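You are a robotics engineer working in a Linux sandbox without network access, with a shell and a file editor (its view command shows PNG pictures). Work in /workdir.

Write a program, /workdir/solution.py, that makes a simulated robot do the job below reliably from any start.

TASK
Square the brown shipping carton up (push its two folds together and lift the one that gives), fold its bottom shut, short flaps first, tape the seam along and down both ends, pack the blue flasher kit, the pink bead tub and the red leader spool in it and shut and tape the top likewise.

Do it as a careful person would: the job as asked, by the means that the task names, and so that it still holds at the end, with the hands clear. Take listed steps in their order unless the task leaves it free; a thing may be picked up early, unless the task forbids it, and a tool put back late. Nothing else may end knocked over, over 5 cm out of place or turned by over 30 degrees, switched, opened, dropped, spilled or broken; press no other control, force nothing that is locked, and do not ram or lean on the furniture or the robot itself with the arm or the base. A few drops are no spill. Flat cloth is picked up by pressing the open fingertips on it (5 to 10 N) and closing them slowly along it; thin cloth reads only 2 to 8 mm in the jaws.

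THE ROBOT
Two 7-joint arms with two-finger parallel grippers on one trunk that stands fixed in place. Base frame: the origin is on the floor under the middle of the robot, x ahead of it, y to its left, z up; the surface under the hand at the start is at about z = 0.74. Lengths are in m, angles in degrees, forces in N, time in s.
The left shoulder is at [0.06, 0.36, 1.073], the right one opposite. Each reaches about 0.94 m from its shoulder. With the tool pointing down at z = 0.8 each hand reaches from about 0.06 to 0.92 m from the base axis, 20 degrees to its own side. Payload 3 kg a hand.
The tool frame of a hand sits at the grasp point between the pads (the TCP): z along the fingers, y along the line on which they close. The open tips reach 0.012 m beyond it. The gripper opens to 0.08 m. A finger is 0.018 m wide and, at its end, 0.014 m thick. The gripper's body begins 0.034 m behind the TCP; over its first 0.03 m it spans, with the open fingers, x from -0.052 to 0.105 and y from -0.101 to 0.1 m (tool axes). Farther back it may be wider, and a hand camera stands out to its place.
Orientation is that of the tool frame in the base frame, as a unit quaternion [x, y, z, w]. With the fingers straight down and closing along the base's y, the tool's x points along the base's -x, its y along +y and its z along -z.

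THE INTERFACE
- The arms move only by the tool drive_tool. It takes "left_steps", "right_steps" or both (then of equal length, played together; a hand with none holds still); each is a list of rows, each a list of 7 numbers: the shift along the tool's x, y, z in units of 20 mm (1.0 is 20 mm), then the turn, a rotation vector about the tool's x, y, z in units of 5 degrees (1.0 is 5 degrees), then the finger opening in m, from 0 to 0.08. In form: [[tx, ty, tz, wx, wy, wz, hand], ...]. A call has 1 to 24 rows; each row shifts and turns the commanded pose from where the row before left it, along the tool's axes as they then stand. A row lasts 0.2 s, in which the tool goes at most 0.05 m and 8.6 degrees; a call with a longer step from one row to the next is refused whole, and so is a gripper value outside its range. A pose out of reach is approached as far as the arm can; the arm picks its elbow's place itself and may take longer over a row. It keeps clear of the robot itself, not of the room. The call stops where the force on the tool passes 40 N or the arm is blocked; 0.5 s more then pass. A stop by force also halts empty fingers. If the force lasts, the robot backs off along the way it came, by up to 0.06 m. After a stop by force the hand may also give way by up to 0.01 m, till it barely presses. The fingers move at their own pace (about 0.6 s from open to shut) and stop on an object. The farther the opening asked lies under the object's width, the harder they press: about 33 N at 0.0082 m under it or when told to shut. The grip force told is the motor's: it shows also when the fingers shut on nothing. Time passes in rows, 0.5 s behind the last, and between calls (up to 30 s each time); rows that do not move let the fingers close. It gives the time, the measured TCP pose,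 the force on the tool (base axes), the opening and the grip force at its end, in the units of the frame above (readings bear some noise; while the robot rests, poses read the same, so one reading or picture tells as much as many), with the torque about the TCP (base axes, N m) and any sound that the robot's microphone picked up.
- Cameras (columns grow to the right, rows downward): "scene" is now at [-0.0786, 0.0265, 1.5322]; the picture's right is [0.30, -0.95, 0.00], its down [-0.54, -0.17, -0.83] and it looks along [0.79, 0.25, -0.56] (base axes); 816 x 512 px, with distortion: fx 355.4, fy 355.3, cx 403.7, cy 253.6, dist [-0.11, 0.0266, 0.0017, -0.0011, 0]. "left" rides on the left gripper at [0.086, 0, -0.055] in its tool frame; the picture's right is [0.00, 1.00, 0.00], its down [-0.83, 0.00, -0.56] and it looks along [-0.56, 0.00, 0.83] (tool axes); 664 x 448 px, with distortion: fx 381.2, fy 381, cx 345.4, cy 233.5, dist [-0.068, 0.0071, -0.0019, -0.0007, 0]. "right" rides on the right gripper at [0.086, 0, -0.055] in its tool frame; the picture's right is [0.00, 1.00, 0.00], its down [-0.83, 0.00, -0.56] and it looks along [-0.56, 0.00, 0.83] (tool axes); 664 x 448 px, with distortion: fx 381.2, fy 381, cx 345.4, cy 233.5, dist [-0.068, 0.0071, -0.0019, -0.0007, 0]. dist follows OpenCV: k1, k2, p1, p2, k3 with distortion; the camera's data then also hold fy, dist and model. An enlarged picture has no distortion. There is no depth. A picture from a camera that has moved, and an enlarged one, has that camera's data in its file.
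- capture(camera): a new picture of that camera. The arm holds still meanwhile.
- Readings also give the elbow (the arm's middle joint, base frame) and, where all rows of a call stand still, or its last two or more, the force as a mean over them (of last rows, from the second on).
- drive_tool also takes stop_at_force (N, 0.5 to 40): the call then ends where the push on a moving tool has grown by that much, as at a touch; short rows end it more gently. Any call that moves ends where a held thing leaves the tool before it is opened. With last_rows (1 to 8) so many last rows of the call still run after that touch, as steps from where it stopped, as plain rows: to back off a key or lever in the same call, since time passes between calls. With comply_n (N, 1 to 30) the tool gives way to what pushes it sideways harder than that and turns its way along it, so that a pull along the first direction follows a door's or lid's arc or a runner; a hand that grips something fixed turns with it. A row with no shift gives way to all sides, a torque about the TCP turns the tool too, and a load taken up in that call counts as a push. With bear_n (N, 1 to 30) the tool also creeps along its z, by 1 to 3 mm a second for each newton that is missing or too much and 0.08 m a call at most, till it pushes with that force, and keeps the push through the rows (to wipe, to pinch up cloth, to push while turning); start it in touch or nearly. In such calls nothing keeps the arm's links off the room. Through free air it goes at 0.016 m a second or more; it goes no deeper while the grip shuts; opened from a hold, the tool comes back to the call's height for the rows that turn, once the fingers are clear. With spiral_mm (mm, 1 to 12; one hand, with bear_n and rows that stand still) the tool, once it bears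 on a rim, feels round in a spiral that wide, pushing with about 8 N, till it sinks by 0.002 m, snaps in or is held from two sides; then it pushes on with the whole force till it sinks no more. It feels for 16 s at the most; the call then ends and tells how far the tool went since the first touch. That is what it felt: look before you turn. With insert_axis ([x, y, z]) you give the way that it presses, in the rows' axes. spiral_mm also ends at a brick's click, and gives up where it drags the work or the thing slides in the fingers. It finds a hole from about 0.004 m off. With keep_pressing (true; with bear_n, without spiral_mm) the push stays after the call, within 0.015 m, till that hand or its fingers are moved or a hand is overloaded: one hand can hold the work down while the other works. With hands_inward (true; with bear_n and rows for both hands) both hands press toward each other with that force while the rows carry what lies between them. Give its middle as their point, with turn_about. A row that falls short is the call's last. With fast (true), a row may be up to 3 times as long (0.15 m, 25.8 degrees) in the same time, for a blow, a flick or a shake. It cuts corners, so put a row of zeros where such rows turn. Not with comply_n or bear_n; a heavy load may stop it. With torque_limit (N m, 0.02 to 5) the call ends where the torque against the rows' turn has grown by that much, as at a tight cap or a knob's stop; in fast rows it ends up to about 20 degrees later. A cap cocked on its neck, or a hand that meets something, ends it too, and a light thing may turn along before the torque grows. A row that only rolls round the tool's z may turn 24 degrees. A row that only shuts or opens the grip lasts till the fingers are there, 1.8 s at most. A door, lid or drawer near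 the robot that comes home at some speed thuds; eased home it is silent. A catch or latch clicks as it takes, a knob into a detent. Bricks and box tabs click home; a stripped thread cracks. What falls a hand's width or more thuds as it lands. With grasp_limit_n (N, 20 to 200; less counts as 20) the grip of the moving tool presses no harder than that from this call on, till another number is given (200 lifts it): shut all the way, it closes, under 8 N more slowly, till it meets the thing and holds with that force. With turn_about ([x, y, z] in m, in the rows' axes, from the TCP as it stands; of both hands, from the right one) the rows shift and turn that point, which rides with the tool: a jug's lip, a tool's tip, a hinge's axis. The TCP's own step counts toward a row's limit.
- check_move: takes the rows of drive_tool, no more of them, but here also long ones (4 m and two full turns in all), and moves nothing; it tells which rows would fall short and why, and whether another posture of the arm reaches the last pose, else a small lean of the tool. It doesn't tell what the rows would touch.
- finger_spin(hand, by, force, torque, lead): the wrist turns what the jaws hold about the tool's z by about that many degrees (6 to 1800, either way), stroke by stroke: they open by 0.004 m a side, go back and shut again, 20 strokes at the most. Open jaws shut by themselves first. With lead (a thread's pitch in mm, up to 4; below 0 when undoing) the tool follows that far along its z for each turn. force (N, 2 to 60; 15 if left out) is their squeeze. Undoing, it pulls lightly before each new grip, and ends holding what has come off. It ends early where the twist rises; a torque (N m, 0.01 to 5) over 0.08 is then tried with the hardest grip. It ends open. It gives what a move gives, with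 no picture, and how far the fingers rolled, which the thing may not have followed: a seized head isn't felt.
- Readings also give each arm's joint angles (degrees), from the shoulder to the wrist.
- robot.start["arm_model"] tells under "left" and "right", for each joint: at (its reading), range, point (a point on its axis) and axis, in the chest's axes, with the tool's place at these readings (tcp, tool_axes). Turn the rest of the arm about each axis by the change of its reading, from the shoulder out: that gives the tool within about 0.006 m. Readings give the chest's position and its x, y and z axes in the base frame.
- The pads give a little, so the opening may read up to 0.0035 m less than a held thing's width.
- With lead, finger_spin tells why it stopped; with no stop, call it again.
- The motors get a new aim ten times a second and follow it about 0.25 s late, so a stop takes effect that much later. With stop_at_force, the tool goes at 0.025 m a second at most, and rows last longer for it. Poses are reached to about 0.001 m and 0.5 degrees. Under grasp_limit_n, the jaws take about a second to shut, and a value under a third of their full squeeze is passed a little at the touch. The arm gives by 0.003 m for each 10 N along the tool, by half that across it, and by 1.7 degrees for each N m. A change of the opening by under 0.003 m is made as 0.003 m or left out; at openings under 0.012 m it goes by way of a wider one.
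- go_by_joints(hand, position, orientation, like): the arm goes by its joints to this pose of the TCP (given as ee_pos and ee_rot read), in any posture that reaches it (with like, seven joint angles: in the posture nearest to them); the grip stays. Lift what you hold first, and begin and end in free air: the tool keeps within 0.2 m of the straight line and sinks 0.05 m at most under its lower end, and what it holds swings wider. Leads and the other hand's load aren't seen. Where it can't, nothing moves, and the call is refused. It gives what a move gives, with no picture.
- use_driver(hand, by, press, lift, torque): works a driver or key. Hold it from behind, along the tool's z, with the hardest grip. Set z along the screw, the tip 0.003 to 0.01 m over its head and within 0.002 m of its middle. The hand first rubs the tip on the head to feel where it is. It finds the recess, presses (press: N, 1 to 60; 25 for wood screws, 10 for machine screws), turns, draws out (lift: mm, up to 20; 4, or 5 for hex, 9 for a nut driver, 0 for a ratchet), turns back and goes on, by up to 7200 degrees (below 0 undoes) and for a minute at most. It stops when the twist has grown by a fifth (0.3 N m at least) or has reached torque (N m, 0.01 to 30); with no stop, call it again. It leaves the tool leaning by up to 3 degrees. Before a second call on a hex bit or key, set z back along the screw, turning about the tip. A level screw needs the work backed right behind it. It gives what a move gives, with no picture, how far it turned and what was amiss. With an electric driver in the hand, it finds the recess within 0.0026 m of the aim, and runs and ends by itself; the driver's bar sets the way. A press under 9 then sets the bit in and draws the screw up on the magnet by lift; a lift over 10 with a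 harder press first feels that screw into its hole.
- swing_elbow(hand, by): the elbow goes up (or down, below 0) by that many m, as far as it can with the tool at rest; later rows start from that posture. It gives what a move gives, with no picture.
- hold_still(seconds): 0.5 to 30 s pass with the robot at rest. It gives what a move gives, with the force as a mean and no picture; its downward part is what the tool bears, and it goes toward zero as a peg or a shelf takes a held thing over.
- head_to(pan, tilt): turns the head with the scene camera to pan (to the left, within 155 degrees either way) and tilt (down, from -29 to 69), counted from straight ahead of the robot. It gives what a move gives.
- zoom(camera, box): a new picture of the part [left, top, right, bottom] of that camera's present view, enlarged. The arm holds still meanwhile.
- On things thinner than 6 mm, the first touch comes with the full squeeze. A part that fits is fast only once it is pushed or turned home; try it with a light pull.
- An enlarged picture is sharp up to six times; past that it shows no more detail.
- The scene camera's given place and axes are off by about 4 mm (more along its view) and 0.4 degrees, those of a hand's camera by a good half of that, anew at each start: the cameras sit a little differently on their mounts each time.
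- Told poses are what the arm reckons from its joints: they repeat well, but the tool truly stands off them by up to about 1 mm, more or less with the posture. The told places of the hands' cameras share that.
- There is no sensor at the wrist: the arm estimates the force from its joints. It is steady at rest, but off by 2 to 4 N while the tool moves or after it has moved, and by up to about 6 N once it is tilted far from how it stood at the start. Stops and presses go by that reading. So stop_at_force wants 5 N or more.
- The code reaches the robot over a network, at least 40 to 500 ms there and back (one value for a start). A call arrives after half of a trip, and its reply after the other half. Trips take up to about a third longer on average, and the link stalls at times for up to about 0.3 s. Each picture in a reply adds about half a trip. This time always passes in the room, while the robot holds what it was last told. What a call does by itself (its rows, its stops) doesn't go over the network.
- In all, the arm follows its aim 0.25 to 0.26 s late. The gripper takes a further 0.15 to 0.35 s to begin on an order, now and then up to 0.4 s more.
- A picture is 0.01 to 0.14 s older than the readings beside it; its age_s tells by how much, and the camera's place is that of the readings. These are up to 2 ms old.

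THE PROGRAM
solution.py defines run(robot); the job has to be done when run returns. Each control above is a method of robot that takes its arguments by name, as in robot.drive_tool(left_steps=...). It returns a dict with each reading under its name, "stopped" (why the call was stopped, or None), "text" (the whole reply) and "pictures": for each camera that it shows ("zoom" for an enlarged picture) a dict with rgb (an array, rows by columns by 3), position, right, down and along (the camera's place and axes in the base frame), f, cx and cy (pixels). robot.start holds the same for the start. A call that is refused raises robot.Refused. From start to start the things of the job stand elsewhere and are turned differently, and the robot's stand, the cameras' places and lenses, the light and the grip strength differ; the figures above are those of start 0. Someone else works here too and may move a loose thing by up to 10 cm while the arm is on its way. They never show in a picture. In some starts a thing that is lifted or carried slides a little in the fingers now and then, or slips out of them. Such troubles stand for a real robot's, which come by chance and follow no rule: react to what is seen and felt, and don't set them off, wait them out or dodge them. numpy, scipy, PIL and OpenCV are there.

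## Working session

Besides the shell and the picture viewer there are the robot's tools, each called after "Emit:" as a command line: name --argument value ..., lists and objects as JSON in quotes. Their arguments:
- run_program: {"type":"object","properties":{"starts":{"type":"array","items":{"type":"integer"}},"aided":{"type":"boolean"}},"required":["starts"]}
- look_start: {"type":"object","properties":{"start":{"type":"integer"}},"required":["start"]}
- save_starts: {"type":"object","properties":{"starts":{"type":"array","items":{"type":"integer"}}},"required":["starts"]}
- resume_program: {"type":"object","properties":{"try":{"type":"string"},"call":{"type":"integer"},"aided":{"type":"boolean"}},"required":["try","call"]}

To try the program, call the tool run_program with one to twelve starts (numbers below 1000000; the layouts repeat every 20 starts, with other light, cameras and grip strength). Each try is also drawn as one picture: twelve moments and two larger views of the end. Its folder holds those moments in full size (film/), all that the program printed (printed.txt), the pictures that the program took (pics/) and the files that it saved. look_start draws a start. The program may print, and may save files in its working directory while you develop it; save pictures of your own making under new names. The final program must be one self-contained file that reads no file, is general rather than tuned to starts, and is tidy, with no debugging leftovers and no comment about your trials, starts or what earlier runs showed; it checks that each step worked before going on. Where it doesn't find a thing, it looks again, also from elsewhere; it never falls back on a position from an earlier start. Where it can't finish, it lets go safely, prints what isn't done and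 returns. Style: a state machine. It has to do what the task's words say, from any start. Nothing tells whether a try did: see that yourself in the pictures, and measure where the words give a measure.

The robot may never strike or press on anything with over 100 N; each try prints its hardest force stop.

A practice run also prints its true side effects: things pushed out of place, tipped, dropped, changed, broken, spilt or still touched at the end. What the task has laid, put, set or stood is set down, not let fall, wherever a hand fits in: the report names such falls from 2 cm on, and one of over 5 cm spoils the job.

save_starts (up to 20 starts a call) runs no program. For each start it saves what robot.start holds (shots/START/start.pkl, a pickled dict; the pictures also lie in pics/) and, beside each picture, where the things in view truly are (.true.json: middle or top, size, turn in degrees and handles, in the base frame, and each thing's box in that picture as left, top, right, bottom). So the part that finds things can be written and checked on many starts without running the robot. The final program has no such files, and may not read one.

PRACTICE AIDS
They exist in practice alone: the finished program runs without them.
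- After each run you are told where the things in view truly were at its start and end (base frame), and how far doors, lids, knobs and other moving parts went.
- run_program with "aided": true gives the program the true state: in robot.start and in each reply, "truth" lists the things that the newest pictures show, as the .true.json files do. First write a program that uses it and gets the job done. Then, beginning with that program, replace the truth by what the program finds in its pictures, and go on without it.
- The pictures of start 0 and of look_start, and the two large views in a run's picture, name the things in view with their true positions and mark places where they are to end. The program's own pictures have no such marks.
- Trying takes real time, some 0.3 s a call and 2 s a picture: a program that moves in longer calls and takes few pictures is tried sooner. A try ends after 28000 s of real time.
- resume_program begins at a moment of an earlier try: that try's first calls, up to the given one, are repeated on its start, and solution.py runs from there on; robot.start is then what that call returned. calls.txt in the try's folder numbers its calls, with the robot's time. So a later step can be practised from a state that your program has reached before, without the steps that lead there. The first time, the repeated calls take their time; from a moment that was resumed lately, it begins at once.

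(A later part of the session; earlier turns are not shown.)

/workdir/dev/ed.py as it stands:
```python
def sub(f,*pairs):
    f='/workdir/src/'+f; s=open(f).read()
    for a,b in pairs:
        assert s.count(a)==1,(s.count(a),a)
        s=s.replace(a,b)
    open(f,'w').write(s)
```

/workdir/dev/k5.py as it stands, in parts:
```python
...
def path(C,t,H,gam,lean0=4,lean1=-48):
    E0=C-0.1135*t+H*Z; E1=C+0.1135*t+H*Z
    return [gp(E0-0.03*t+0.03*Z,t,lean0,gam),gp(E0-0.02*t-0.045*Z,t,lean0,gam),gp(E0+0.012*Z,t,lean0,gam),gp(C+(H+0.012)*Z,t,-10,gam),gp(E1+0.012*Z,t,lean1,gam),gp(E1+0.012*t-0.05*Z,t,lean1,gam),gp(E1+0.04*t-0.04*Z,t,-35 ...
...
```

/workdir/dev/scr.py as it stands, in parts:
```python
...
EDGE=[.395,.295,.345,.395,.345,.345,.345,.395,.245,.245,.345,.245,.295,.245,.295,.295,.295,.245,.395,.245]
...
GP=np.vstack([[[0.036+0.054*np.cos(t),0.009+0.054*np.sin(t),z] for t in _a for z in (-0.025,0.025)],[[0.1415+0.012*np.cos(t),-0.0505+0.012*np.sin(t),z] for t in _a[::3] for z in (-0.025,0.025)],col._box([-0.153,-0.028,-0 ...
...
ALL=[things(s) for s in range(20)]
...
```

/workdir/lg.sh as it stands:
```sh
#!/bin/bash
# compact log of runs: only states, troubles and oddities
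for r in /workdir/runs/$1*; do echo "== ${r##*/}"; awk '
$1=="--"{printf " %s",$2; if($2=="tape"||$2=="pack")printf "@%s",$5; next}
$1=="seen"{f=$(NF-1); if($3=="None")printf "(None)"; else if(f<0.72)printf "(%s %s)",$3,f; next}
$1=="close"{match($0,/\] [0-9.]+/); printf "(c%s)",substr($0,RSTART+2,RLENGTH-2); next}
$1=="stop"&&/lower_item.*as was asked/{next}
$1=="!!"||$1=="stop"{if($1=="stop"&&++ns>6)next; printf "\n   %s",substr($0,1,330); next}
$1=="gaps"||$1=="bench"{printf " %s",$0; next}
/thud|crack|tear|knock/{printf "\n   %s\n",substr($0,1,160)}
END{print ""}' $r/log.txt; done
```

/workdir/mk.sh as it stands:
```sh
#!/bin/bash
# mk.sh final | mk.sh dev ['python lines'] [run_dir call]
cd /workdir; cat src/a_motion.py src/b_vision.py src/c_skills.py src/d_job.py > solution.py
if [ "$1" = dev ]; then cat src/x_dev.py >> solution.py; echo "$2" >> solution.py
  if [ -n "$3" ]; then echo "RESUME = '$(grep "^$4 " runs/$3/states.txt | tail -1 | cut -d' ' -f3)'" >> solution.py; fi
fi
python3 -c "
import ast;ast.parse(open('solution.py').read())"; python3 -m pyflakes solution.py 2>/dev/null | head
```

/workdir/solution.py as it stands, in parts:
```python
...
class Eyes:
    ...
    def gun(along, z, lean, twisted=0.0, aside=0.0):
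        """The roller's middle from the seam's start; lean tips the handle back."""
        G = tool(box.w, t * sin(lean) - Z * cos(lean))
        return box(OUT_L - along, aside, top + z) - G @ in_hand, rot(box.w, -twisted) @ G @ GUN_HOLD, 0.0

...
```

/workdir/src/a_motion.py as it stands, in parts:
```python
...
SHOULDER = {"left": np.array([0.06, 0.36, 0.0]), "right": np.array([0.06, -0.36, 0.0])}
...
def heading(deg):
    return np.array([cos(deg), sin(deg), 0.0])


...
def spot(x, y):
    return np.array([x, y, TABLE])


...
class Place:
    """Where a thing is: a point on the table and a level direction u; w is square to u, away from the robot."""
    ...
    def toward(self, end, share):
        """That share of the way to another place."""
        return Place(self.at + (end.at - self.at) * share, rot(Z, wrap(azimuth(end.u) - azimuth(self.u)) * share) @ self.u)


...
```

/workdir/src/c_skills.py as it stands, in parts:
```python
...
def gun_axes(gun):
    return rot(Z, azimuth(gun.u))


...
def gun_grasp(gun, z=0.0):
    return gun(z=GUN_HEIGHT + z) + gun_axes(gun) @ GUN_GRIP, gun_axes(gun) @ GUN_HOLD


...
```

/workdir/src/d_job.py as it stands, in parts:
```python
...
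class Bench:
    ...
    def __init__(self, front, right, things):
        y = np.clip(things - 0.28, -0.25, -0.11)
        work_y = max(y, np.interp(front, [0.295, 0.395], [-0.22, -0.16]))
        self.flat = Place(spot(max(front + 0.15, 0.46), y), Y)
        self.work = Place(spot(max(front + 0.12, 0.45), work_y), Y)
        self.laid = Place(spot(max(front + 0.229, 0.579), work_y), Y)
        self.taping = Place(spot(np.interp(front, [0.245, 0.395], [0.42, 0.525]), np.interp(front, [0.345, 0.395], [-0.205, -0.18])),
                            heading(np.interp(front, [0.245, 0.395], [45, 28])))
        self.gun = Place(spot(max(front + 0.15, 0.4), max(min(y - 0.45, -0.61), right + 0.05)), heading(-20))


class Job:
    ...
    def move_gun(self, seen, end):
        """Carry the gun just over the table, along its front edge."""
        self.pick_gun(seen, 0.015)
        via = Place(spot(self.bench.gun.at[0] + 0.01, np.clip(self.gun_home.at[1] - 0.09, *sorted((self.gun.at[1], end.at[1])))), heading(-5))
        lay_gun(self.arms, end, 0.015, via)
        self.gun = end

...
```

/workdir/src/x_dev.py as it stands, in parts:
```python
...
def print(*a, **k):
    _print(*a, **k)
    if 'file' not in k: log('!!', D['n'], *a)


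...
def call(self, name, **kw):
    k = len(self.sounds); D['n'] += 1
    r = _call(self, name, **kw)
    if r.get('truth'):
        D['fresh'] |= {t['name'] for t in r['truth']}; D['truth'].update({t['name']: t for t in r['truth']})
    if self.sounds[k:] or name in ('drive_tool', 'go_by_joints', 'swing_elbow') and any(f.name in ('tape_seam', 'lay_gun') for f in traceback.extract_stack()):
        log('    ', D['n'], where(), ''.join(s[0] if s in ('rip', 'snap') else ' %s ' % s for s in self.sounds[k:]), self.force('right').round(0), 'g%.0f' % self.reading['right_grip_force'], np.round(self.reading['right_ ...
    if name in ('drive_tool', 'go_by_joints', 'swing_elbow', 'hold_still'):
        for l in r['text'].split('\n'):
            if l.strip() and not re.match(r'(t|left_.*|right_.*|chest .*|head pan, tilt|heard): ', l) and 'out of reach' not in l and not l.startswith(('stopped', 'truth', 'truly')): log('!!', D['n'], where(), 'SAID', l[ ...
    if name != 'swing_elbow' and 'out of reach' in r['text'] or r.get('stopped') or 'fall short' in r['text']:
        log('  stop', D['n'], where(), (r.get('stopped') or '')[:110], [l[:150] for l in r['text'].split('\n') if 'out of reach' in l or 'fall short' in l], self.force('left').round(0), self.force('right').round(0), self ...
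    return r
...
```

Emit:
run_program --starts '[17,2,19]' --aided true

```text
start 17: the program ran to its end; ended at 415 s after 195 calls; force stops 0; side effects: none; picture: runs/079_start17/film.png
truly, at the start (base frame, m): brown shipping carton middle [0.396, 0.057, 0.742], turned -85.0 degrees; blue flasher kit middle [0.603, 0.257, 0.755], turned 66.0 degrees; brown shipping carton inside top [0.351, 0.053, 0.818], turned -85.0 degrees; pink bead tub middle [0.501, 0.282, 0.757], turned -123.0 degrees; red leader spool middle [0.378, 0.29, 0.756], turned -84.0 degrees; brown shipping carton back top flap middle [0.498, -0.084, 0.751], turned to 0.0 degrees (shut 90.0, open 0.0); brown shipping carton front top flap middle [0.484, 0.065, 0.742], turned to 0.0 degrees (shut 90.0, open 0.0); brown shipping carton back wall middle [0.41, -0.093, 0.751], turned to 178.0 degrees (shut 90.0, open 0.0); brown shipping carton left top flap middle [0.477, 0.1, 0.748], turned to 0.0 degrees (shut 90.0, open 0.0); brown shipping carton left wall middle [0.393, 0.092, 0.748], turned to 2.0 degrees (shut 90.0, open 0.0); brown shipping carton back bottom flap middle [0.321, -0.101, 0.751], turned to 0.0 degrees (shut 90.0, open 0.0); carton leaflet middle [0.833, -0.017, 0.873], turned -74.0 degrees; red tape gun middle [0.491, -0.3, 0.769], turned 18.0 degrees; brown shipping carton front bottom flap middle [0.307, 0.048, 0.742], turned to 0.0 degrees (shut 90.0, open 0.0); brown shipping carton left bottom flap middle [0.308, 0.084, 0.748], turned to 0.0 degrees (shut 90.0, open 0.0)
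truly, at the end (base frame, m): brown shipping carton middle [0.373, -0.109, 0.866], turned -90.0 degrees; blue flasher kit middle [0.603, 0.257, 0.755], turned 66.0 degrees; brown shipping carton inside top [0.45, -0.109, 0.911], turned -90.0 degrees; pink bead tub middle [0.501, 0.282, 0.757], turned -123.0 degrees; red leader spool middle [0.378, 0.29, 0.756], turned -84.0 degrees; brown shipping carton left bottom flap middle [0.45, -0.036, 0.913], turned to 90.0 degrees (shut 90.0, open 0.0); brown shipping carton right bottom flap middle [0.451, -0.183, 0.913], turned to 90.0 degrees (shut 90.0, open 0.0); brown shipping carton left wall middle [0.45, 0.002, 0.866], turned to 89.5 degrees (shut 90.0, open 0.0); brown shipping carton right wall middle [0.451, -0.221, 0.866], turned to 89.5 degrees (shut 90.0, open 0.0); brown shipping carton front bottom flap middle [0.411, -0.109, 0.917], turned to 90.3 degrees (shut 90.0, open 0.0); brown shipping carton back bottom flap middle [0.489, -0.11, 0.917], turned to 90.3 degrees (shut 90.0, open 0.0); brown shipping carton left top flap middle [0.45, 0.002, 0.782], turned to 0.1 degrees (shut 90.0, open 0.0); brown shipping carton right top flap middle [0.45, -0.221, 0.782], turned to -0.0 degrees (shut 90.0, open 0.0); brown shipping carton back wall middle [0.527, -0.11, 0.866], turned to 90.5 degrees (shut 90.0, open 0.0); red tape gun middle [0.403, -0.612, 0.769], turned -20.0 degrees
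truly, parts that move: brown shipping carton back top flap turns from 90 (shut) to 0 (open) degrees: 0 at the start, 0 to 2.5 on the way, 0.9 at the end; brown shipping carton front top flap turns from 90 (shut) to 0 (open) degrees: 0 at the start, -0.5 to 1.5 on the way, 1.2 at the end; brown shipping carton back wall turns from 90 (shut) to 0 (open) degrees: 178 at the start, 45 to 178 on the way, 90.5 at the end; brown shipping carton left top flap turns from 90 (shut) to 0 (open) degrees: 0 at the start, 0 to 0.1 on the way, 0.1 at the end; brown shipping carton left wall turns from 90 (shut) to 0 (open) degrees: 2 at the start, 2 to 135 on the way, 89.5 at the end; brown shipping carton back bottom flap turns from 90 (shut) to 0 (open) degrees: 0 at the start, 0 to 90.3 on the way, 90.3 at the end; brown shipping carton front bottom flap turns from 90 (shut) to 0 (open) degrees: 0 at the start, 0 to 90.3 on the way, 90.3 at the end; brown shipping carton left bottom flap turns from 90 (shut) to 0 (open) degrees: 0 at the start, 0 to 110.5 on the way, 90 at the end
Not done: pack the blue flasher kit; pack the pink bead tub; pack the red leader spool; fold the top shut; tape the top; put the tape gun back

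start 2: the program ran to its end; ended at 387 s after 196 calls; force stops 0; side effects: none; picture: runs/079_start2/film.png
truly, at the start (base frame, m): brown shipping carton middle [0.551, 0.004, 0.742], turned -111.0 degrees; blue flasher kit middle [0.703, 0.173, 0.755], turned 100.0 degrees; brown shipping carton inside top [0.509, 0.02, 0.818], turned -111.0 degrees; pink bead tub middle [0.57, 0.24, 0.757], turned -69.0 degrees; red leader spool middle [0.484, 0.23, 0.756], turned -95.0 degrees; brown shipping carton back top flap middle [0.579, -0.168, 0.751], turned to 0.0 degrees (shut 90.0, open 0.0); brown shipping carton back wall middle [0.496, -0.136, 0.751], turned to 178.0 degrees (shut 90.0, open 0.0); brown shipping carton front top flap middle [0.634, -0.029, 0.742], turned to 0.0 degrees (shut 90.0, open 0.0); brown shipping carton left top flap middle [0.643, 0.006, 0.748], turned to 0.0 degrees (shut 90.0, open 0.0); brown shipping carton left wall middle [0.564, 0.036, 0.748], turned to 2.0 degrees (shut 90.0, open 0.0); brown shipping carton back bottom flap middle [0.414, -0.104, 0.751], turned to 0.0 degrees (shut 90.0, open 0.0); brown shipping carton front bottom flap middle [0.468, 0.036, 0.742], turned to 0.0 degrees (shut 90.0, open 0.0); brown shipping carton left bottom flap middle [0.484, 0.067, 0.748], turned to 0.0 degrees (shut 90.0, open 0.0); red tape gun middle [0.57, -0.35, 0.769], turned 7.0 degrees; carton leaflet middle [0.89, 0.04, 0.873], turned -83.0 degrees
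truly, at the end (base frame, m): brown shipping carton middle [0.388, -0.17, 0.866], turned -90.0 degrees; blue flasher kit middle [0.703, 0.173, 0.755], turned 100.0 degrees; brown shipping carton inside top [0.465, -0.17, 0.911], turned -90.0 degrees; pink bead tub middle [0.57, 0.24, 0.757], turned -69.0 degrees; red leader spool middle [0.484, 0.23, 0.756], turned -95.0 degrees; brown shipping carton right bottom flap middle [0.465, -0.244, 0.913], turned to 90.0 degrees (shut 90.0, open 0.0); brown shipping carton left bottom flap middle [0.465, -0.096, 0.913], turned to 90.0 degrees (shut 90.0, open 0.0); brown shipping carton right wall middle [0.466, -0.282, 0.866], turned to 90.0 degrees (shut 90.0, open 0.0); brown shipping carton left wall middle [0.465, -0.058, 0.866], turned to 90.0 degrees (shut 90.0, open 0.0); brown shipping carton front bottom flap middle [0.426, -0.17, 0.917], turned to 90.3 degrees (shut 90.0, open 0.0); brown shipping carton back bottom flap middle [0.504, -0.17, 0.917], turned to 90.3 degrees (shut 90.0, open 0.0); brown shipping carton right top flap middle [0.465, -0.282, 0.782], turned to 0.0 degrees (shut 90.0, open 0.0); brown shipping carton left top flap middle [0.465, -0.058, 0.782], turned to -0.0 degrees (shut 90.0, open 0.0); brown shipping carton back wall middle [0.542, -0.17, 0.866], turned to 90.0 degrees (shut 90.0, open 0.0); red tape gun middle [0.49, -0.619, 0.769], turned -20.0 degrees
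truly, parts that move: brown shipping carton back top flap turns from 90 (shut) to 0 (open) degrees: 0 at the start, -0.1 to 2.4 on the way, 0.8 at the end; brown shipping carton back wall turns from 90 (shut) to 0 (open) degrees: 178 at the start, 45 to 178 on the way, 90 at the end; brown shipping carton front top flap turns from 90 (shut) to 0 (open) degrees: 0 at the start, -0.1 to 1.7 on the way, 1.7 at the end; brown shipping carton left top flap turns from 90 (shut) to 0 (open) degrees: 0 at the start, 0 to 0 on the way, -0 at the end; brown shipping carton left wall turns from 90 (shut) to 0 (open) degrees: 2 at the start, 2 to 135 on the way, 90 at the end; brown shipping carton back bottom flap turns from 90 (shut) to 0 (open) degrees: 0 at the start, 0 to 90.3 on the way, 90.3 at the end; brown shipping carton front bottom flap turns from 90 (shut) to 0 (open) degrees: 0 at the start, 0 to 90.3 on the way, 90.3 at the end; brown shipping carton left bottom flap turns from 90 (shut) to 0 (open) degrees: 0 at the start, 0 to 106 on the way, 90 at the end
Not done: pack the blue flasher kit; pack the pink bead tub; pack the red leader spool; fold the top shut; tape the top; put the tape gun back

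start 19: the program ran to its end; ended at 440 s after 194 calls; force stops 0; side effects: none; picture: runs/079_start19/film.png
truly, at the start (base frame, m): brown shipping carton middle [0.419, 0.05, 0.742], turned -81.0 degrees; blue flasher kit middle [0.595, 0.342, 0.755], turned -140.0 degrees; brown shipping carton inside top [0.375, 0.043, 0.818], turned -81.0 degrees; pink bead tub middle [0.466, 0.269, 0.757], turned -101.0 degrees; red leader spool middle [0.375, 0.261, 0.756], turned -111.0 degrees; carton leaflet middle [0.774, 0.043, 0.873], turned -86.0 degrees; brown shipping carton back top flap middle [0.529, -0.085, 0.751], turned to 0.0 degrees (shut 90.0, open 0.0); brown shipping carton front top flap middle [0.507, 0.063, 0.742], turned to 0.0 degrees (shut 90.0, open 0.0); brown shipping carton left top flap middle [0.498, 0.097, 0.748], turned to 0.0 degrees (shut 90.0, open 0.0); brown shipping carton back wall middle [0.441, -0.099, 0.751], turned to 178.0 degrees (shut 90.0, open 0.0); brown shipping carton left wall middle [0.414, 0.084, 0.748], turned to 2.0 degrees (shut 90.0, open 0.0); brown shipping carton back bottom flap middle [0.353, -0.112, 0.751], turned to 0.0 degrees (shut 90.0, open 0.0); brown shipping carton front bottom flap middle [0.331, 0.036, 0.742], turned to 0.0 degrees (shut 90.0, open 0.0); brown shipping carton left bottom flap middle [0.33, 0.072, 0.748], turned to 0.0 degrees (shut 90.0, open 0.0)
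truly, at the end (base frame, m): brown shipping carton middle [0.376, -0.109, 0.866], turned -90.0 degrees; blue flasher kit middle [0.595, 0.342, 0.755], turned -140.0 degrees; brown shipping carton inside top [0.453, -0.109, 0.911], turned -90.0 degrees; pink bead tub middle [0.466, 0.269, 0.757], turned -101.0 degrees; red leader spool middle [0.375, 0.261, 0.756], turned -111.0 degrees; brown shipping carton left bottom flap middle [0.453, -0.035, 0.913], turned to 90.0 degrees (shut 90.0, open 0.0); brown shipping carton right bottom flap middle [0.453, -0.182, 0.913], turned to 90.0 degrees (shut 90.0, open 0.0); brown shipping carton left wall middle [0.453, 0.003, 0.866], turned to 90.0 degrees (shut 90.0, open 0.0); brown shipping carton right wall middle [0.453, -0.221, 0.866], turned to 90.0 degrees (shut 90.0, open 0.0); brown shipping carton front bottom flap middle [0.414, -0.109, 0.917], turned to 90.3 degrees (shut 90.0, open 0.0); brown shipping carton back bottom flap middle [0.492, -0.109, 0.917], turned to 90.3 degrees (shut 90.0, open 0.0); brown shipping carton left top flap middle [0.453, 0.003, 0.782], turned to -0.0 degrees (shut 90.0, open 0.0); brown shipping carton right top flap middle [0.453, -0.221, 0.782], turned to -0.0 degrees (shut 90.0, open 0.0); brown shipping carton back wall middle [0.53, -0.108, 0.866], turned to 90.0 degrees (shut 90.0, open 0.0); red tape gun middle [0.4, -0.611, 0.769], turned -20.0 degrees
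truly, parts that move: brown shipping carton back top flap turns from 90 (shut) to 0 (open) degrees: 0 at the start, 0 to 3.2 on the way, 1.2 at the end; brown shipping carton front top flap turns from 90 (shut) to 0 (open) degrees: 0 at the start, -0.6 to 1.6 on the way, 1.1 at the end; brown shipping carton left top flap turns from 90 (shut) to 0 (open) degrees: 0 at the start, 0 to 0 on the way, -0 at the end; brown shipping carton back wall turns from 90 (shut) to 0 (open) degrees: 178 at the start, 45 to 178 on the way, 90 at the end; brown shipping carton left wall turns from 90 (shut) to 0 (open) degrees: 2 at the start, 2 to 135 on the way, 90 at the end; brown shipping carton back bottom flap turns from 90 (shut) to 0 (open) degrees: 0 at the start, 0 to 90.3 on the way, 90.3 at the end; brown shipping carton front bottom flap turns from 90 (shut) to 0 (open) degrees: 0 at the start, 0 to 90.3 on the way, 90.3 at the end; brown shipping carton left bottom flap turns from 90 (shut) to 0 (open) degrees: 0 at the start, 0 to 107.4 on the way, 90 at the end
Not done: pack the blue flasher kit; pack the pink bead tub; pack the red leader spool; fold the top shut; tape the top; put the tape gun back
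```

```bash
cd /workdir; ./lg.sh 079 | cut -c1-420 | head -50; for r in runs/079*; do echo -n "${r##*/}: "; awk '/-- draw_out/{f=1} /-- open_up/{f=0} f&&$1=="seen"' $r/log.txt | sed 's/.*\[/[/; s/ *[-0-9]*\].*/]/' | tr -s ' ' | tr '\n' ' '; echo; done; grep -E "raise_elbow|tape_seam:10|lay_gun:" runs/079_start17/log.txt | cut -c1-150
```

```text
== 079_start17
 survey
   !! 3 survey:1182/carton:1147/find:664/look:653/rise:247 SAID left joints allow a turn about the tool's z of: [250.0, -180.0]
   !! 3 survey:1182/carton:1147/find:664/look:653/rise:247 SAID right joints allow a turn about the tool's z of: [80.0, -240.0]   bench [ 0.245 -0.685  0.192] make_room
   !! 9 make_room:1191/find_gun:1158 SAID right joints allow a turn about the tool's z of: [180.0, -240.0](c0.80)
   !! 11 make_room:1194/move_gun:1173/pick_gun:1166/confirm:1151 SAID right joints allow a turn about the tool's z of: [130.0, -190.0](c0.81)
   !! 13 make_room:1194/move_gun:1173/pick_gun:1169/take_gun:953/grasp:701 SAID right joints allow a turn about the tool's z of: [210.0, -260.0]
   !! 14 make_room:1194/move_gun:1173/pick_gun:1169/take_gun:953/grasp:702 SAID right joints allow a turn about the tool's z of: [200.0, -250.0]
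   !! 15 make_room:1194/move_gun:1173/pick_gun:1169/take_gun:953/grasp:704/grip:236 SAID right joints allow a turn about the tool's z of: [200.0, -250.0]
   !! 17 make_room:1194/move_gun:1173/pick_gun:1169/take_gun:954 SAID right joints allow a turn about the tool's z of: [200.0, -250.0]
   !! 18 make_room:1194/move_gun:1175/lay_gun:958 SAID right joints allow a turn about the tool's z of: [150.0, -180.0]
     stop 18 make_room:1194/move_gun:1175/lay_gun:958  ['right hand out of reach, approached as far as the arm can: row 5 (row 5: joint 4, 6 at its end (1 is at the shoulder); short by 0.006 m and 1.0 degree'] [-1. -2.  1.] [ 1.  0. -3.] [0.5  0.21 1.15] [ 0.373 -0.403  0.785]
   !! 19 make_room:1194/move_gun:1175/lay_gun:958 SAID right joints allow a turn about the tool's z of: [210.0, -250.0]
   !! 20 make_room:1194/move_gun:1175/lay_gun:960 SAID right joints allow a turn about the tool's z of: [200.0, -240.0]
   !! 21 make_room:1194/move_gun:1175/lay_gun:961/grip:236 SAID right joints allow a turn about the tool's z of: [200.0, -240.0]
   !! 22 make_room:1194/move_gun:1175/lay_gun:962 SAID right joints allow a turn about the tool's z of: [100.0, -240.0] make_room
   !! 23 make_room:1191/find_gun:1158 SAID right joints allow a turn about the tool's z of: [100.0, -240.0](c0.82) draw_out
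   !! 25 draw_out:1198/carton:1147/find:664/look:653/rise:247 SAID left joints allow a turn about the tool's z of: [140.0, -200.0]
   !! 25 draw_out:1198/carton:1147/find:664/look:653/rise:247 SAID right joints allow a turn about the tool's z of: [100.0, -240.0]
   !! 31 draw_out:1201/drag:716 SAID left joints allow a turn about the tool's z of: [160.0, -160.0]
   !! 31 draw_out:1201/drag:716 SAID right joints allow a turn about the tool's z of: [180.0, -140.0]
   !! 32 draw_out:1201/drag:717 SAID left joints allow a turn about the tool's z of: [210.0, -210.0]
   !! 32 draw_out:1201/drag:717 SAID right joints allow a turn about the tool's z of: [230.0, -190.0]
   !! 33 draw_out:1201/drag:718 SAID left joints allow a turn about the tool's z of: [210.0, -210.0]
   !! 33 draw_out:1201/drag:718 SAID right joints allow a turn about the tool's z of: [230.0, -200.0]
   !! 34 draw_out:1201/drag:719/press:695 SAID left joints allow a turn about the tool's z of: [210.0, -210.0]
   !! 35 draw_out:1201/drag:719/press:695 SAID left joints allow a turn about the tool's z of: [210.0, -210.0]
   !! 36 draw_out:1201/drag:719/press:695 SAID right joints allow a turn about the tool's z of: [230.0, -200.0]
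   !! 37 draw_out:1201/drag:720 SAID left joints allow a turn about the tool's z of: [200.0, -200.0]
   !! 37 draw_out:1201/drag:720 SAID right joints allow a turn about the tool's z of: [250.0, -180.0]
   !! 38 draw_out:1201/drag:721 SAID left joints allow a turn about the tool's z of: [200.0, -200.0]
   !! 38 draw_out:1201/drag:721 SAID right joints allow a turn about the tool's z of: [200.0, -170.0] draw_out
   !! 39 draw_out:1198/carton:1147/find:664/look:653/rise:247 SAID left joints allow a turn about the tool's z of: [170.0, -160.0]
   !! 39 draw_out:1198/carton:1147/find:664/look:653/rise:247 SAID right joints allow a turn about the tool's z of: [220.0, -130.0] open_up
   !! 45 open_up:1210/open_carton:753 SAID left joints allow a turn about the tool's z of: [200.0, -210.0]
   !! 45 open_up:1210/open_carton:753 SAID right joints allow a turn about the tool's z of: [150.0, -250.0]
   !! 46 open_up:1210/open_carton:754 SAID left joints allow a turn about the tool's z of: [200.0, -220.0]
   !! 46 open_up:1210/open_carton:754 SAID right joints allow a turn about the tool's z of: [170.0, -250.0]
   !! 47 open_up:1210/open_carton:756 SAID left joints allow a turn about the tool's z of: [200.0, -210.0]
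   !! 47 open_up:1210/open_carton:756 SAID right joints allow a turn about the tool's z of: [170.0, -250.0]
   !! 48 open_up:1210/open_carton:757 SAID right joints allow a turn about the tool's z of: [160.0, -250.0]
   !! 49 open_up:1210/open_carton:758 SAID left joints allow a turn about the tool's z of: [200.0, -220.0]
   !! 49 open_up:1210/open_carton:758 SAID right joints allow a turn about the tool's z of: [130.0, -190.0]
   !! 50 open_up:1210/open_carton:758 SAID left joints allow a turn about the tool's z of: [200.0, -260.0]
   !! 50 open_up:1210/open_carton:758 SAID right joints allow a turn about the tool's z of: [120.0, -210.0]
   !! 51 open_up:1210/open_carton:759 SAID right joints allow a turn about the tool's z of: [110.0, -220.0]
   !! 52 open_up:1210/open_carton:760/press:695 SAID right joints allow a turn about the tool's z of: [110.0, -220.0]
   !! 53 open_up:1210/open_carton:760/press:695 SAID right joints allow a turn about the tool's z of: [110.0, -220.0]
   !! 54 open_up:1210/open_carton:761 SAID left joints allow a turn about the tool's z of: [140.0, -220.0]
   !! 55 open_up:1210/open_carton:762/bend:770 SAID right joints allow a turn about the tool's z of: [90.0, -280.0]
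079_start17: [396 57 95] [ 453 -103 91] 
079_start19: [417 50 99] [ 458 -106 90] 
079_start2: [551 4 69] [ 494 -168 90] 
     18 make_room:1194/move_gun:1175/lay_gun:958  [ 1.  0. -3.] g25 [-44  23  39 174  24 -33 -28]
!! 18 make_room:1194/move_gun:1175/lay_gun:958 SAID right joints allow a turn about the tool's z of: [150.0, -180.0]
  stop 18 make_room:1194/move_gun:1175/lay_gun:958  ['right hand out of reach, approached as far as the arm can: row 5 (row 5: joint 4, 6 at its end (
     19 make_room:1194/move_gun:1175/lay_gun:958  [-0. -0. -5.] g25 [-72  22  29 164   8 -20 -34]
!! 19 make_room:1194/move_gun:1175/lay_gun:958 SAID right joints allow a turn about the tool's z of: [210.0, -250.0]
     20 make_room:1194/move_gun:1175/lay_gun:960  [ 0. -1. -0.] g25 [-71  26  28 162  11 -22 -38]
!! 20 make_room:1194/move_gun:1175/lay_gun:960 SAID right joints allow a turn about the tool's z of: [200.0, -240.0]
     21 make_room:1194/move_gun:1175/lay_gun:961/grip:236  [1. 0. 1.] g0 [-70  26  28 162  12 -22 -38]
!! 21 make_room:1194/move_gun:1175/lay_gun:961/grip:236 SAID right joints allow a turn about the tool's z of: [200.0, -240.0]
     22 make_room:1194/move_gun:1175/lay_gun:962  [-1. -1.  0.] g0 [-164   31  107  163  -61   22   19]
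!! 22 make_room:1194/move_gun:1175/lay_gun:962 SAID right joints allow a turn about the tool's z of: [100.0, -240.0]
     154 tape:1268/tape_seam:1001 r [ 1. -3.  3.] g25 [-56  35  74 110  33  90  64]
!! 154 tape:1268/tape_seam:1001 SAID right joints allow a turn about the tool's z of: [60.0, -310.0]
     155 tape:1268/tape_seam:1003  [ 0. -3.  4.] g25 [-56  35  74 110  33  90  64]
!! 155 tape:1268/tape_seam:1003 SAID left joints allow a turn about the tool's z of: [270.0, -150.0]
     156 tape:1268/tape_seam:1004  [ 1. -4.  4.] g25 [-56  35  74 110  33  91  64]
!! 156 tape:1268/tape_seam:1004 SAID left joints allow a turn about the tool's z of: [270.0, -150.0]
     157 tape:1268/tape_seam:1005/raise_elbow:253  [ 1. -2.  5.] g25 [-36  19  47 108  46 101  54]
     158 tape:1268/tape_seam:1005/raise_elbow:253  [-0. -4.  5.] g25 [-10  15  18 107  52 106  50]
     159 tape:1268/tape_seam:1005/raise_elbow:253  [-0. -4.  5.] g26 [-10  15  18 107  52 106  50]
     160 tape:1268/tape_seam:1006 rrr [ 1. -4. 17.] g25 [-18  -8  10 134  49 113  18]
!! 160 tape:1268/tape_seam:1006 SAID right joints allow a turn about the tool's z of: [100.0, -220.0]
     161 tape:1268/tape_seam:1006 rrr [ 0. -6.  2.] g25 [-26 -18  -6 152  33 117 -26]
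!! 161 tape:1268/tape_seam:1006 SAID right joints allow a turn about the tool's z of: [150.0, -190.0]
     162 tape:1268/tape_seam:1006 r [ 1. -4.  1.] g25 [-28 -15 -11 154  26 117 -41]
!! 162 tape:1268/tape_seam:1006 SAID right joints allow a turn about the tool's z of: [160.0, -170.0]
     163 tape:1268/tape_seam:1008 r [-4. -8. -3.] g25 [-29 -13 -13 155  24 116 -48]
!! 163 tape:1268/tape_seam:1008 SAID right joints allow a turn about the tool's z of: [170.0, -160.0]
     164 tape:1268/tape_seam:1009 rr [-4. -9. -4.] g25 [-28  -3 -14 155  24 109 -57]
!! 164 tape:1268/tape_seam:1009 SAID right joints allow a turn about the tool's z of: [170.0, -150.0]
     165 tape:1268/tape_seam:1011  [-2. -9. -4.] g25 [-26  -9 -11 155  27 110 -43]
!! 165 tape:1268/tape_seam:1011 SAID right joints allow a turn about the tool's z of: [160.0, -160.0]
     166 tape:1268/tape_seam:1011  [-4. -6. -3.] g25 [-25 -10 -10 155  29 110 -37]
!! 166 tape:1268/tape_seam:1011 SAID right joints allow a turn about the tool's z of: [160.0, -170.0]
     167 tape:1268/tape_seam:1011 s [-4. -8. -2.] g25 [-25 -12  -8 154  30 111 -32]
!! 167 tape:1268/tape_seam:1011 SAID right joints allow a turn about the tool's z of: [150.0, -180.0]
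     168 tape:1268/tape_seam:1014  [ 1. -3. -3.] g25 [-29 -18  -5 153  26 116 -17]
!! 168 tape:1268/tape_seam:1014 SAID right joints allow a turn about the tool's z of: [140.0, -200.0]
     169 tape:1268/tape_seam:1015  [ 1. -4. -3.] g25 [-26 -14   0 133  34 127  10]
!! 169 tape:1268/tape_seam:1015 SAID left joints allow a turn about the tool's z of: [260.0, -110.0]
!! 169 tape:1268/tape_seam:1015 SAID right joints allow a turn about the tool's z of: [110.0, -220.0]
     170 lay_gun_aside:1275/lay_gun:958  [-1. -0. -4.] g25 [  12   15  -41  153  101   12 -106]
!! 170 lay_gun_aside:1275/lay_gun:958 SAID right joints allow a turn about the tool's z of: [230.0, -100.0]
     171 lay_gun_aside:1275/lay_gun:958  [ 1. -1. -2.] g25 [  12   23  -40  150  112   16 -114]
!! 171 lay_gun_aside:1275/lay_gun:958 SAID right joints allow a turn about the tool's z of: [300.0, -100.0]
     172 lay_gun_aside:1275/lay_gun:960  [ 0. -3. -0.] g25 [  11   26  -40  149  116   19 -117]
!! 172 lay_gun_aside:1275/lay_gun:960 SAID right joints allow a turn about the tool's z of: [300.0, -100.0]
     173 lay_gun_aside:1275/lay_gun:961/grip:236  [ 0. -3.  1.] g0 [  11   27  -40  149  116   19 -117]
!! 173 lay_gun_aside:1275/lay_gun:961/grip:236 SAID right joints allow a turn about the tool's z of: [300.0, -100.0]
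     174 lay_gun_aside:1275/lay_gun:962  [ 0.  0. -0.] g0 [-24 -15 -17 168  11  10 -32]
!! 174 lay_gun_aside:1275/lay_gun:962 SAID right joints allow a turn about the tool's z of: [180.0, -230.0]
```

```bash
cd /workdir && sed -i "s/ and 'out of reach' not in l and not l.startswith/ and 'out of reach' not in l and 'joints allow' not in l and not l.startswith/" src/x_dev.py && sed -i '/joints allow/d' runs/079*/log.txt && ./lg.sh 079 | cut -c1-520; cd dev; cat > k18.py <<'E'
from scr import *
def one(dx,dy,h,xmin):
    worst=9; wr=9
    for s in range(20):
        g=ALL[s].get('red tape gun')
        if not g: continue
        e=EDGE[s]; home=Place(spot(*g['centre'][:2]),heading(g['yaw'])); left=home.at[1]-0.11
        park=Place(spot(max(e+.15,.4),-0.61),heading(-20)); via=Place(spot(max(e+dx,xmin),home.at[1]-dy),heading(h))
        for a,b in ((home,via),(via,park)):
            for k in np.linspace(0,1,30):
                pl=a.toward(b,k); P=(pl.at+GP@gun_axes(pl).T)[:,:2]
                worst=min(worst,np.linalg.norm(np.maximum(np.c_[e+0.333-P[:,0],P[:,1]-left],0),axis=1).min())
                p,R=gun_grasp(pl); wr=min(wr,np.linalg.norm((p-0.2*R[:,2]-SHOULDER['right'])[:2]))
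    return '%.0f/%.0f'%(worst*1000,wr*1000)
for dy in (0.03,0.06,0.09):
    for h in (-5,-12,-20,-28): print(dy,h,[one(0.16,dy,h,x) for x in (0.41,0.42,0.43,0.44)])
E
python3 k18.py
```

```text
== 079_start17
 survey   bench [ 0.245 -0.685  0.192] make_room(c0.80)(c0.81)
     stop 18 make_room:1194/move_gun:1175/lay_gun:958  ['right hand out of reach, approached as far as the arm can: row 5 (row 5: joint 4, 6 at its end (1 is at the shoulder); short by 0.006 m and 1.0 degree'] [-1. -2.  1.] [ 1.  0. -3.] [0.5  0.21 1.15] [ 0.373 -0.403  0.785] make_room(c0.82) draw_out draw_out open_up open_up square stand_up stand_up fold_short fold_long fold_long turn_for_tape turn_for_tape tape@132(c0.79)(c0.81) lay_gun_aside lay_gun_aside(c0.83) turn_back turn_back check_tape   gaps [0. 0. 0.] 
   !! 195 Not done: pack the blue flasher kit; pack the pink bead tub; pack the red leader spool; fold the top shut; tape the top; put the tape gun back
== 079_start19
 survey   bench [ 0.24 -0.68  0.23] make_room(c0.78)(c0.81) make_room(c0.77) draw_out draw_out open_up open_up square stand_up stand_up fold_short fold_long fold_long turn_for_tape turn_for_tape tape@131(c0.76)(c0.78) lay_gun_aside lay_gun_aside(c0.74) turn_back turn_back check_tape   gaps [0. 0. 0.] lay_down
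   !! 194 Not done: pack the blue flasher kit; pack the pink bead tub; pack the red leader spool; fold the top shut; tape the top; put the tape gun back
== 079_start2
 survey   bench [ 0.345 -0.735  0.11 ] make_room(c0.79)(c0.80) make_room(c0.76) draw_out draw_out open_up open_up square stand_up stand_up fold_short fold_long fold_long turn_for_tape turn_for_tape tape@132(c0.74)(c0.78) lay_gun_aside lay_gun_aside(c0.76) turn_back turn_back check_tape   gaps [0. 0. 0.] lay_down
   !! 196 Not done: pack the blue flasher kit; pack the pink bead tub; pack the red leader spool; fold the top shut; tape the top; put the tape gun back
0.03 -5 ['20/246', '12/254', '3/262', '0/270']
0.03 -12 ['12/245', '7/254', '2/261', '0/269']
0.03 -20 ['6/246', '2/254', '0/262', '0/269']
0.03 -28 ['1/249', '0/256', '0/263', '0/269']
0.06 -5 ['2/247', '0/257', '0/266', '0/274']
0.06 -12 ['0/246', '0/256', '0/264', '0/272']
0.06 -20 ['0/247', '0/256', '0/264', '0/272']
0.06 -28 ['0/250', '0/258', '0/265', '0/273']
0.09 -5 ['0/250', '0/260', '0/270', '0/279']
0.09 -12 ['0/248', '0/258', '0/268', '0/277']
0.09 -20 ['0/249', '0/258', '0/267', '0/276']
0.09 -28 ['0/251', '0/260', '0/269', '0/277']
```

```bash
cd /workdir/dev; sed -i 's/^for dy in.*/for dy in (0.0,0.015,0.03):/; s/for h in (-5,-12,-20,-28)/for h in (5,0,-5,-10)/; s/for x in (0.41,0.42,0.43,0.44)/for x in (0.42,0.425,0.43)/' k18.py; python3 k18.py
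```

```text
0.0 5 ['9/255', '5/259', '1/262']
0.0 0 ['11/253', '7/257', '3/261']
0.0 -5 ['15/252', '10/256', '6/260']
0.0 -10 ['19/252', '15/256', '10/259']
0.015 5 ['7/256', '3/260', '0/264']
0.015 0 ['10/254', '6/258', '1/262']
0.015 -5 ['13/253', '9/257', '4/261']
0.015 -10 ['18/253', '13/257', '9/260']
0.03 5 ['6/258', '2/262', '0/266']
0.03 0 ['8/256', '4/260', '0/264']
0.03 -5 ['12/254', '7/258', '3/262']
0.03 -10 ['9/254', '7/258', '4/262']
```

```bash
cd /workdir && python3 - <<'E'
import sys; sys.path.insert(0,'dev')
from ed import sub
sub('d_job.py',("right + 0.05)), heading(-20))\n","right + 0.05)), heading(-20))\n        self.lane = max(front + 0.16, 0.425)  # the x at which the gun passes between the robot and the things at the back\n"),
("via = Place(spot(self.bench.gun.at[0] + 0.01, np.clip(self.gun_home.at[1] - 0.09, *sorted((self.gun.at[1], end.at[1])))), heading(-5))",
 "via = Place(spot(self.bench.lane, np.clip(self.gun_home.at[1] - 0.015, *sorted((self.gun.at[1], end.at[1])))), heading(-10))"))
E
./mk.sh final; wc solution.py
```

```text
 1370  7868 63531 solution.py
```

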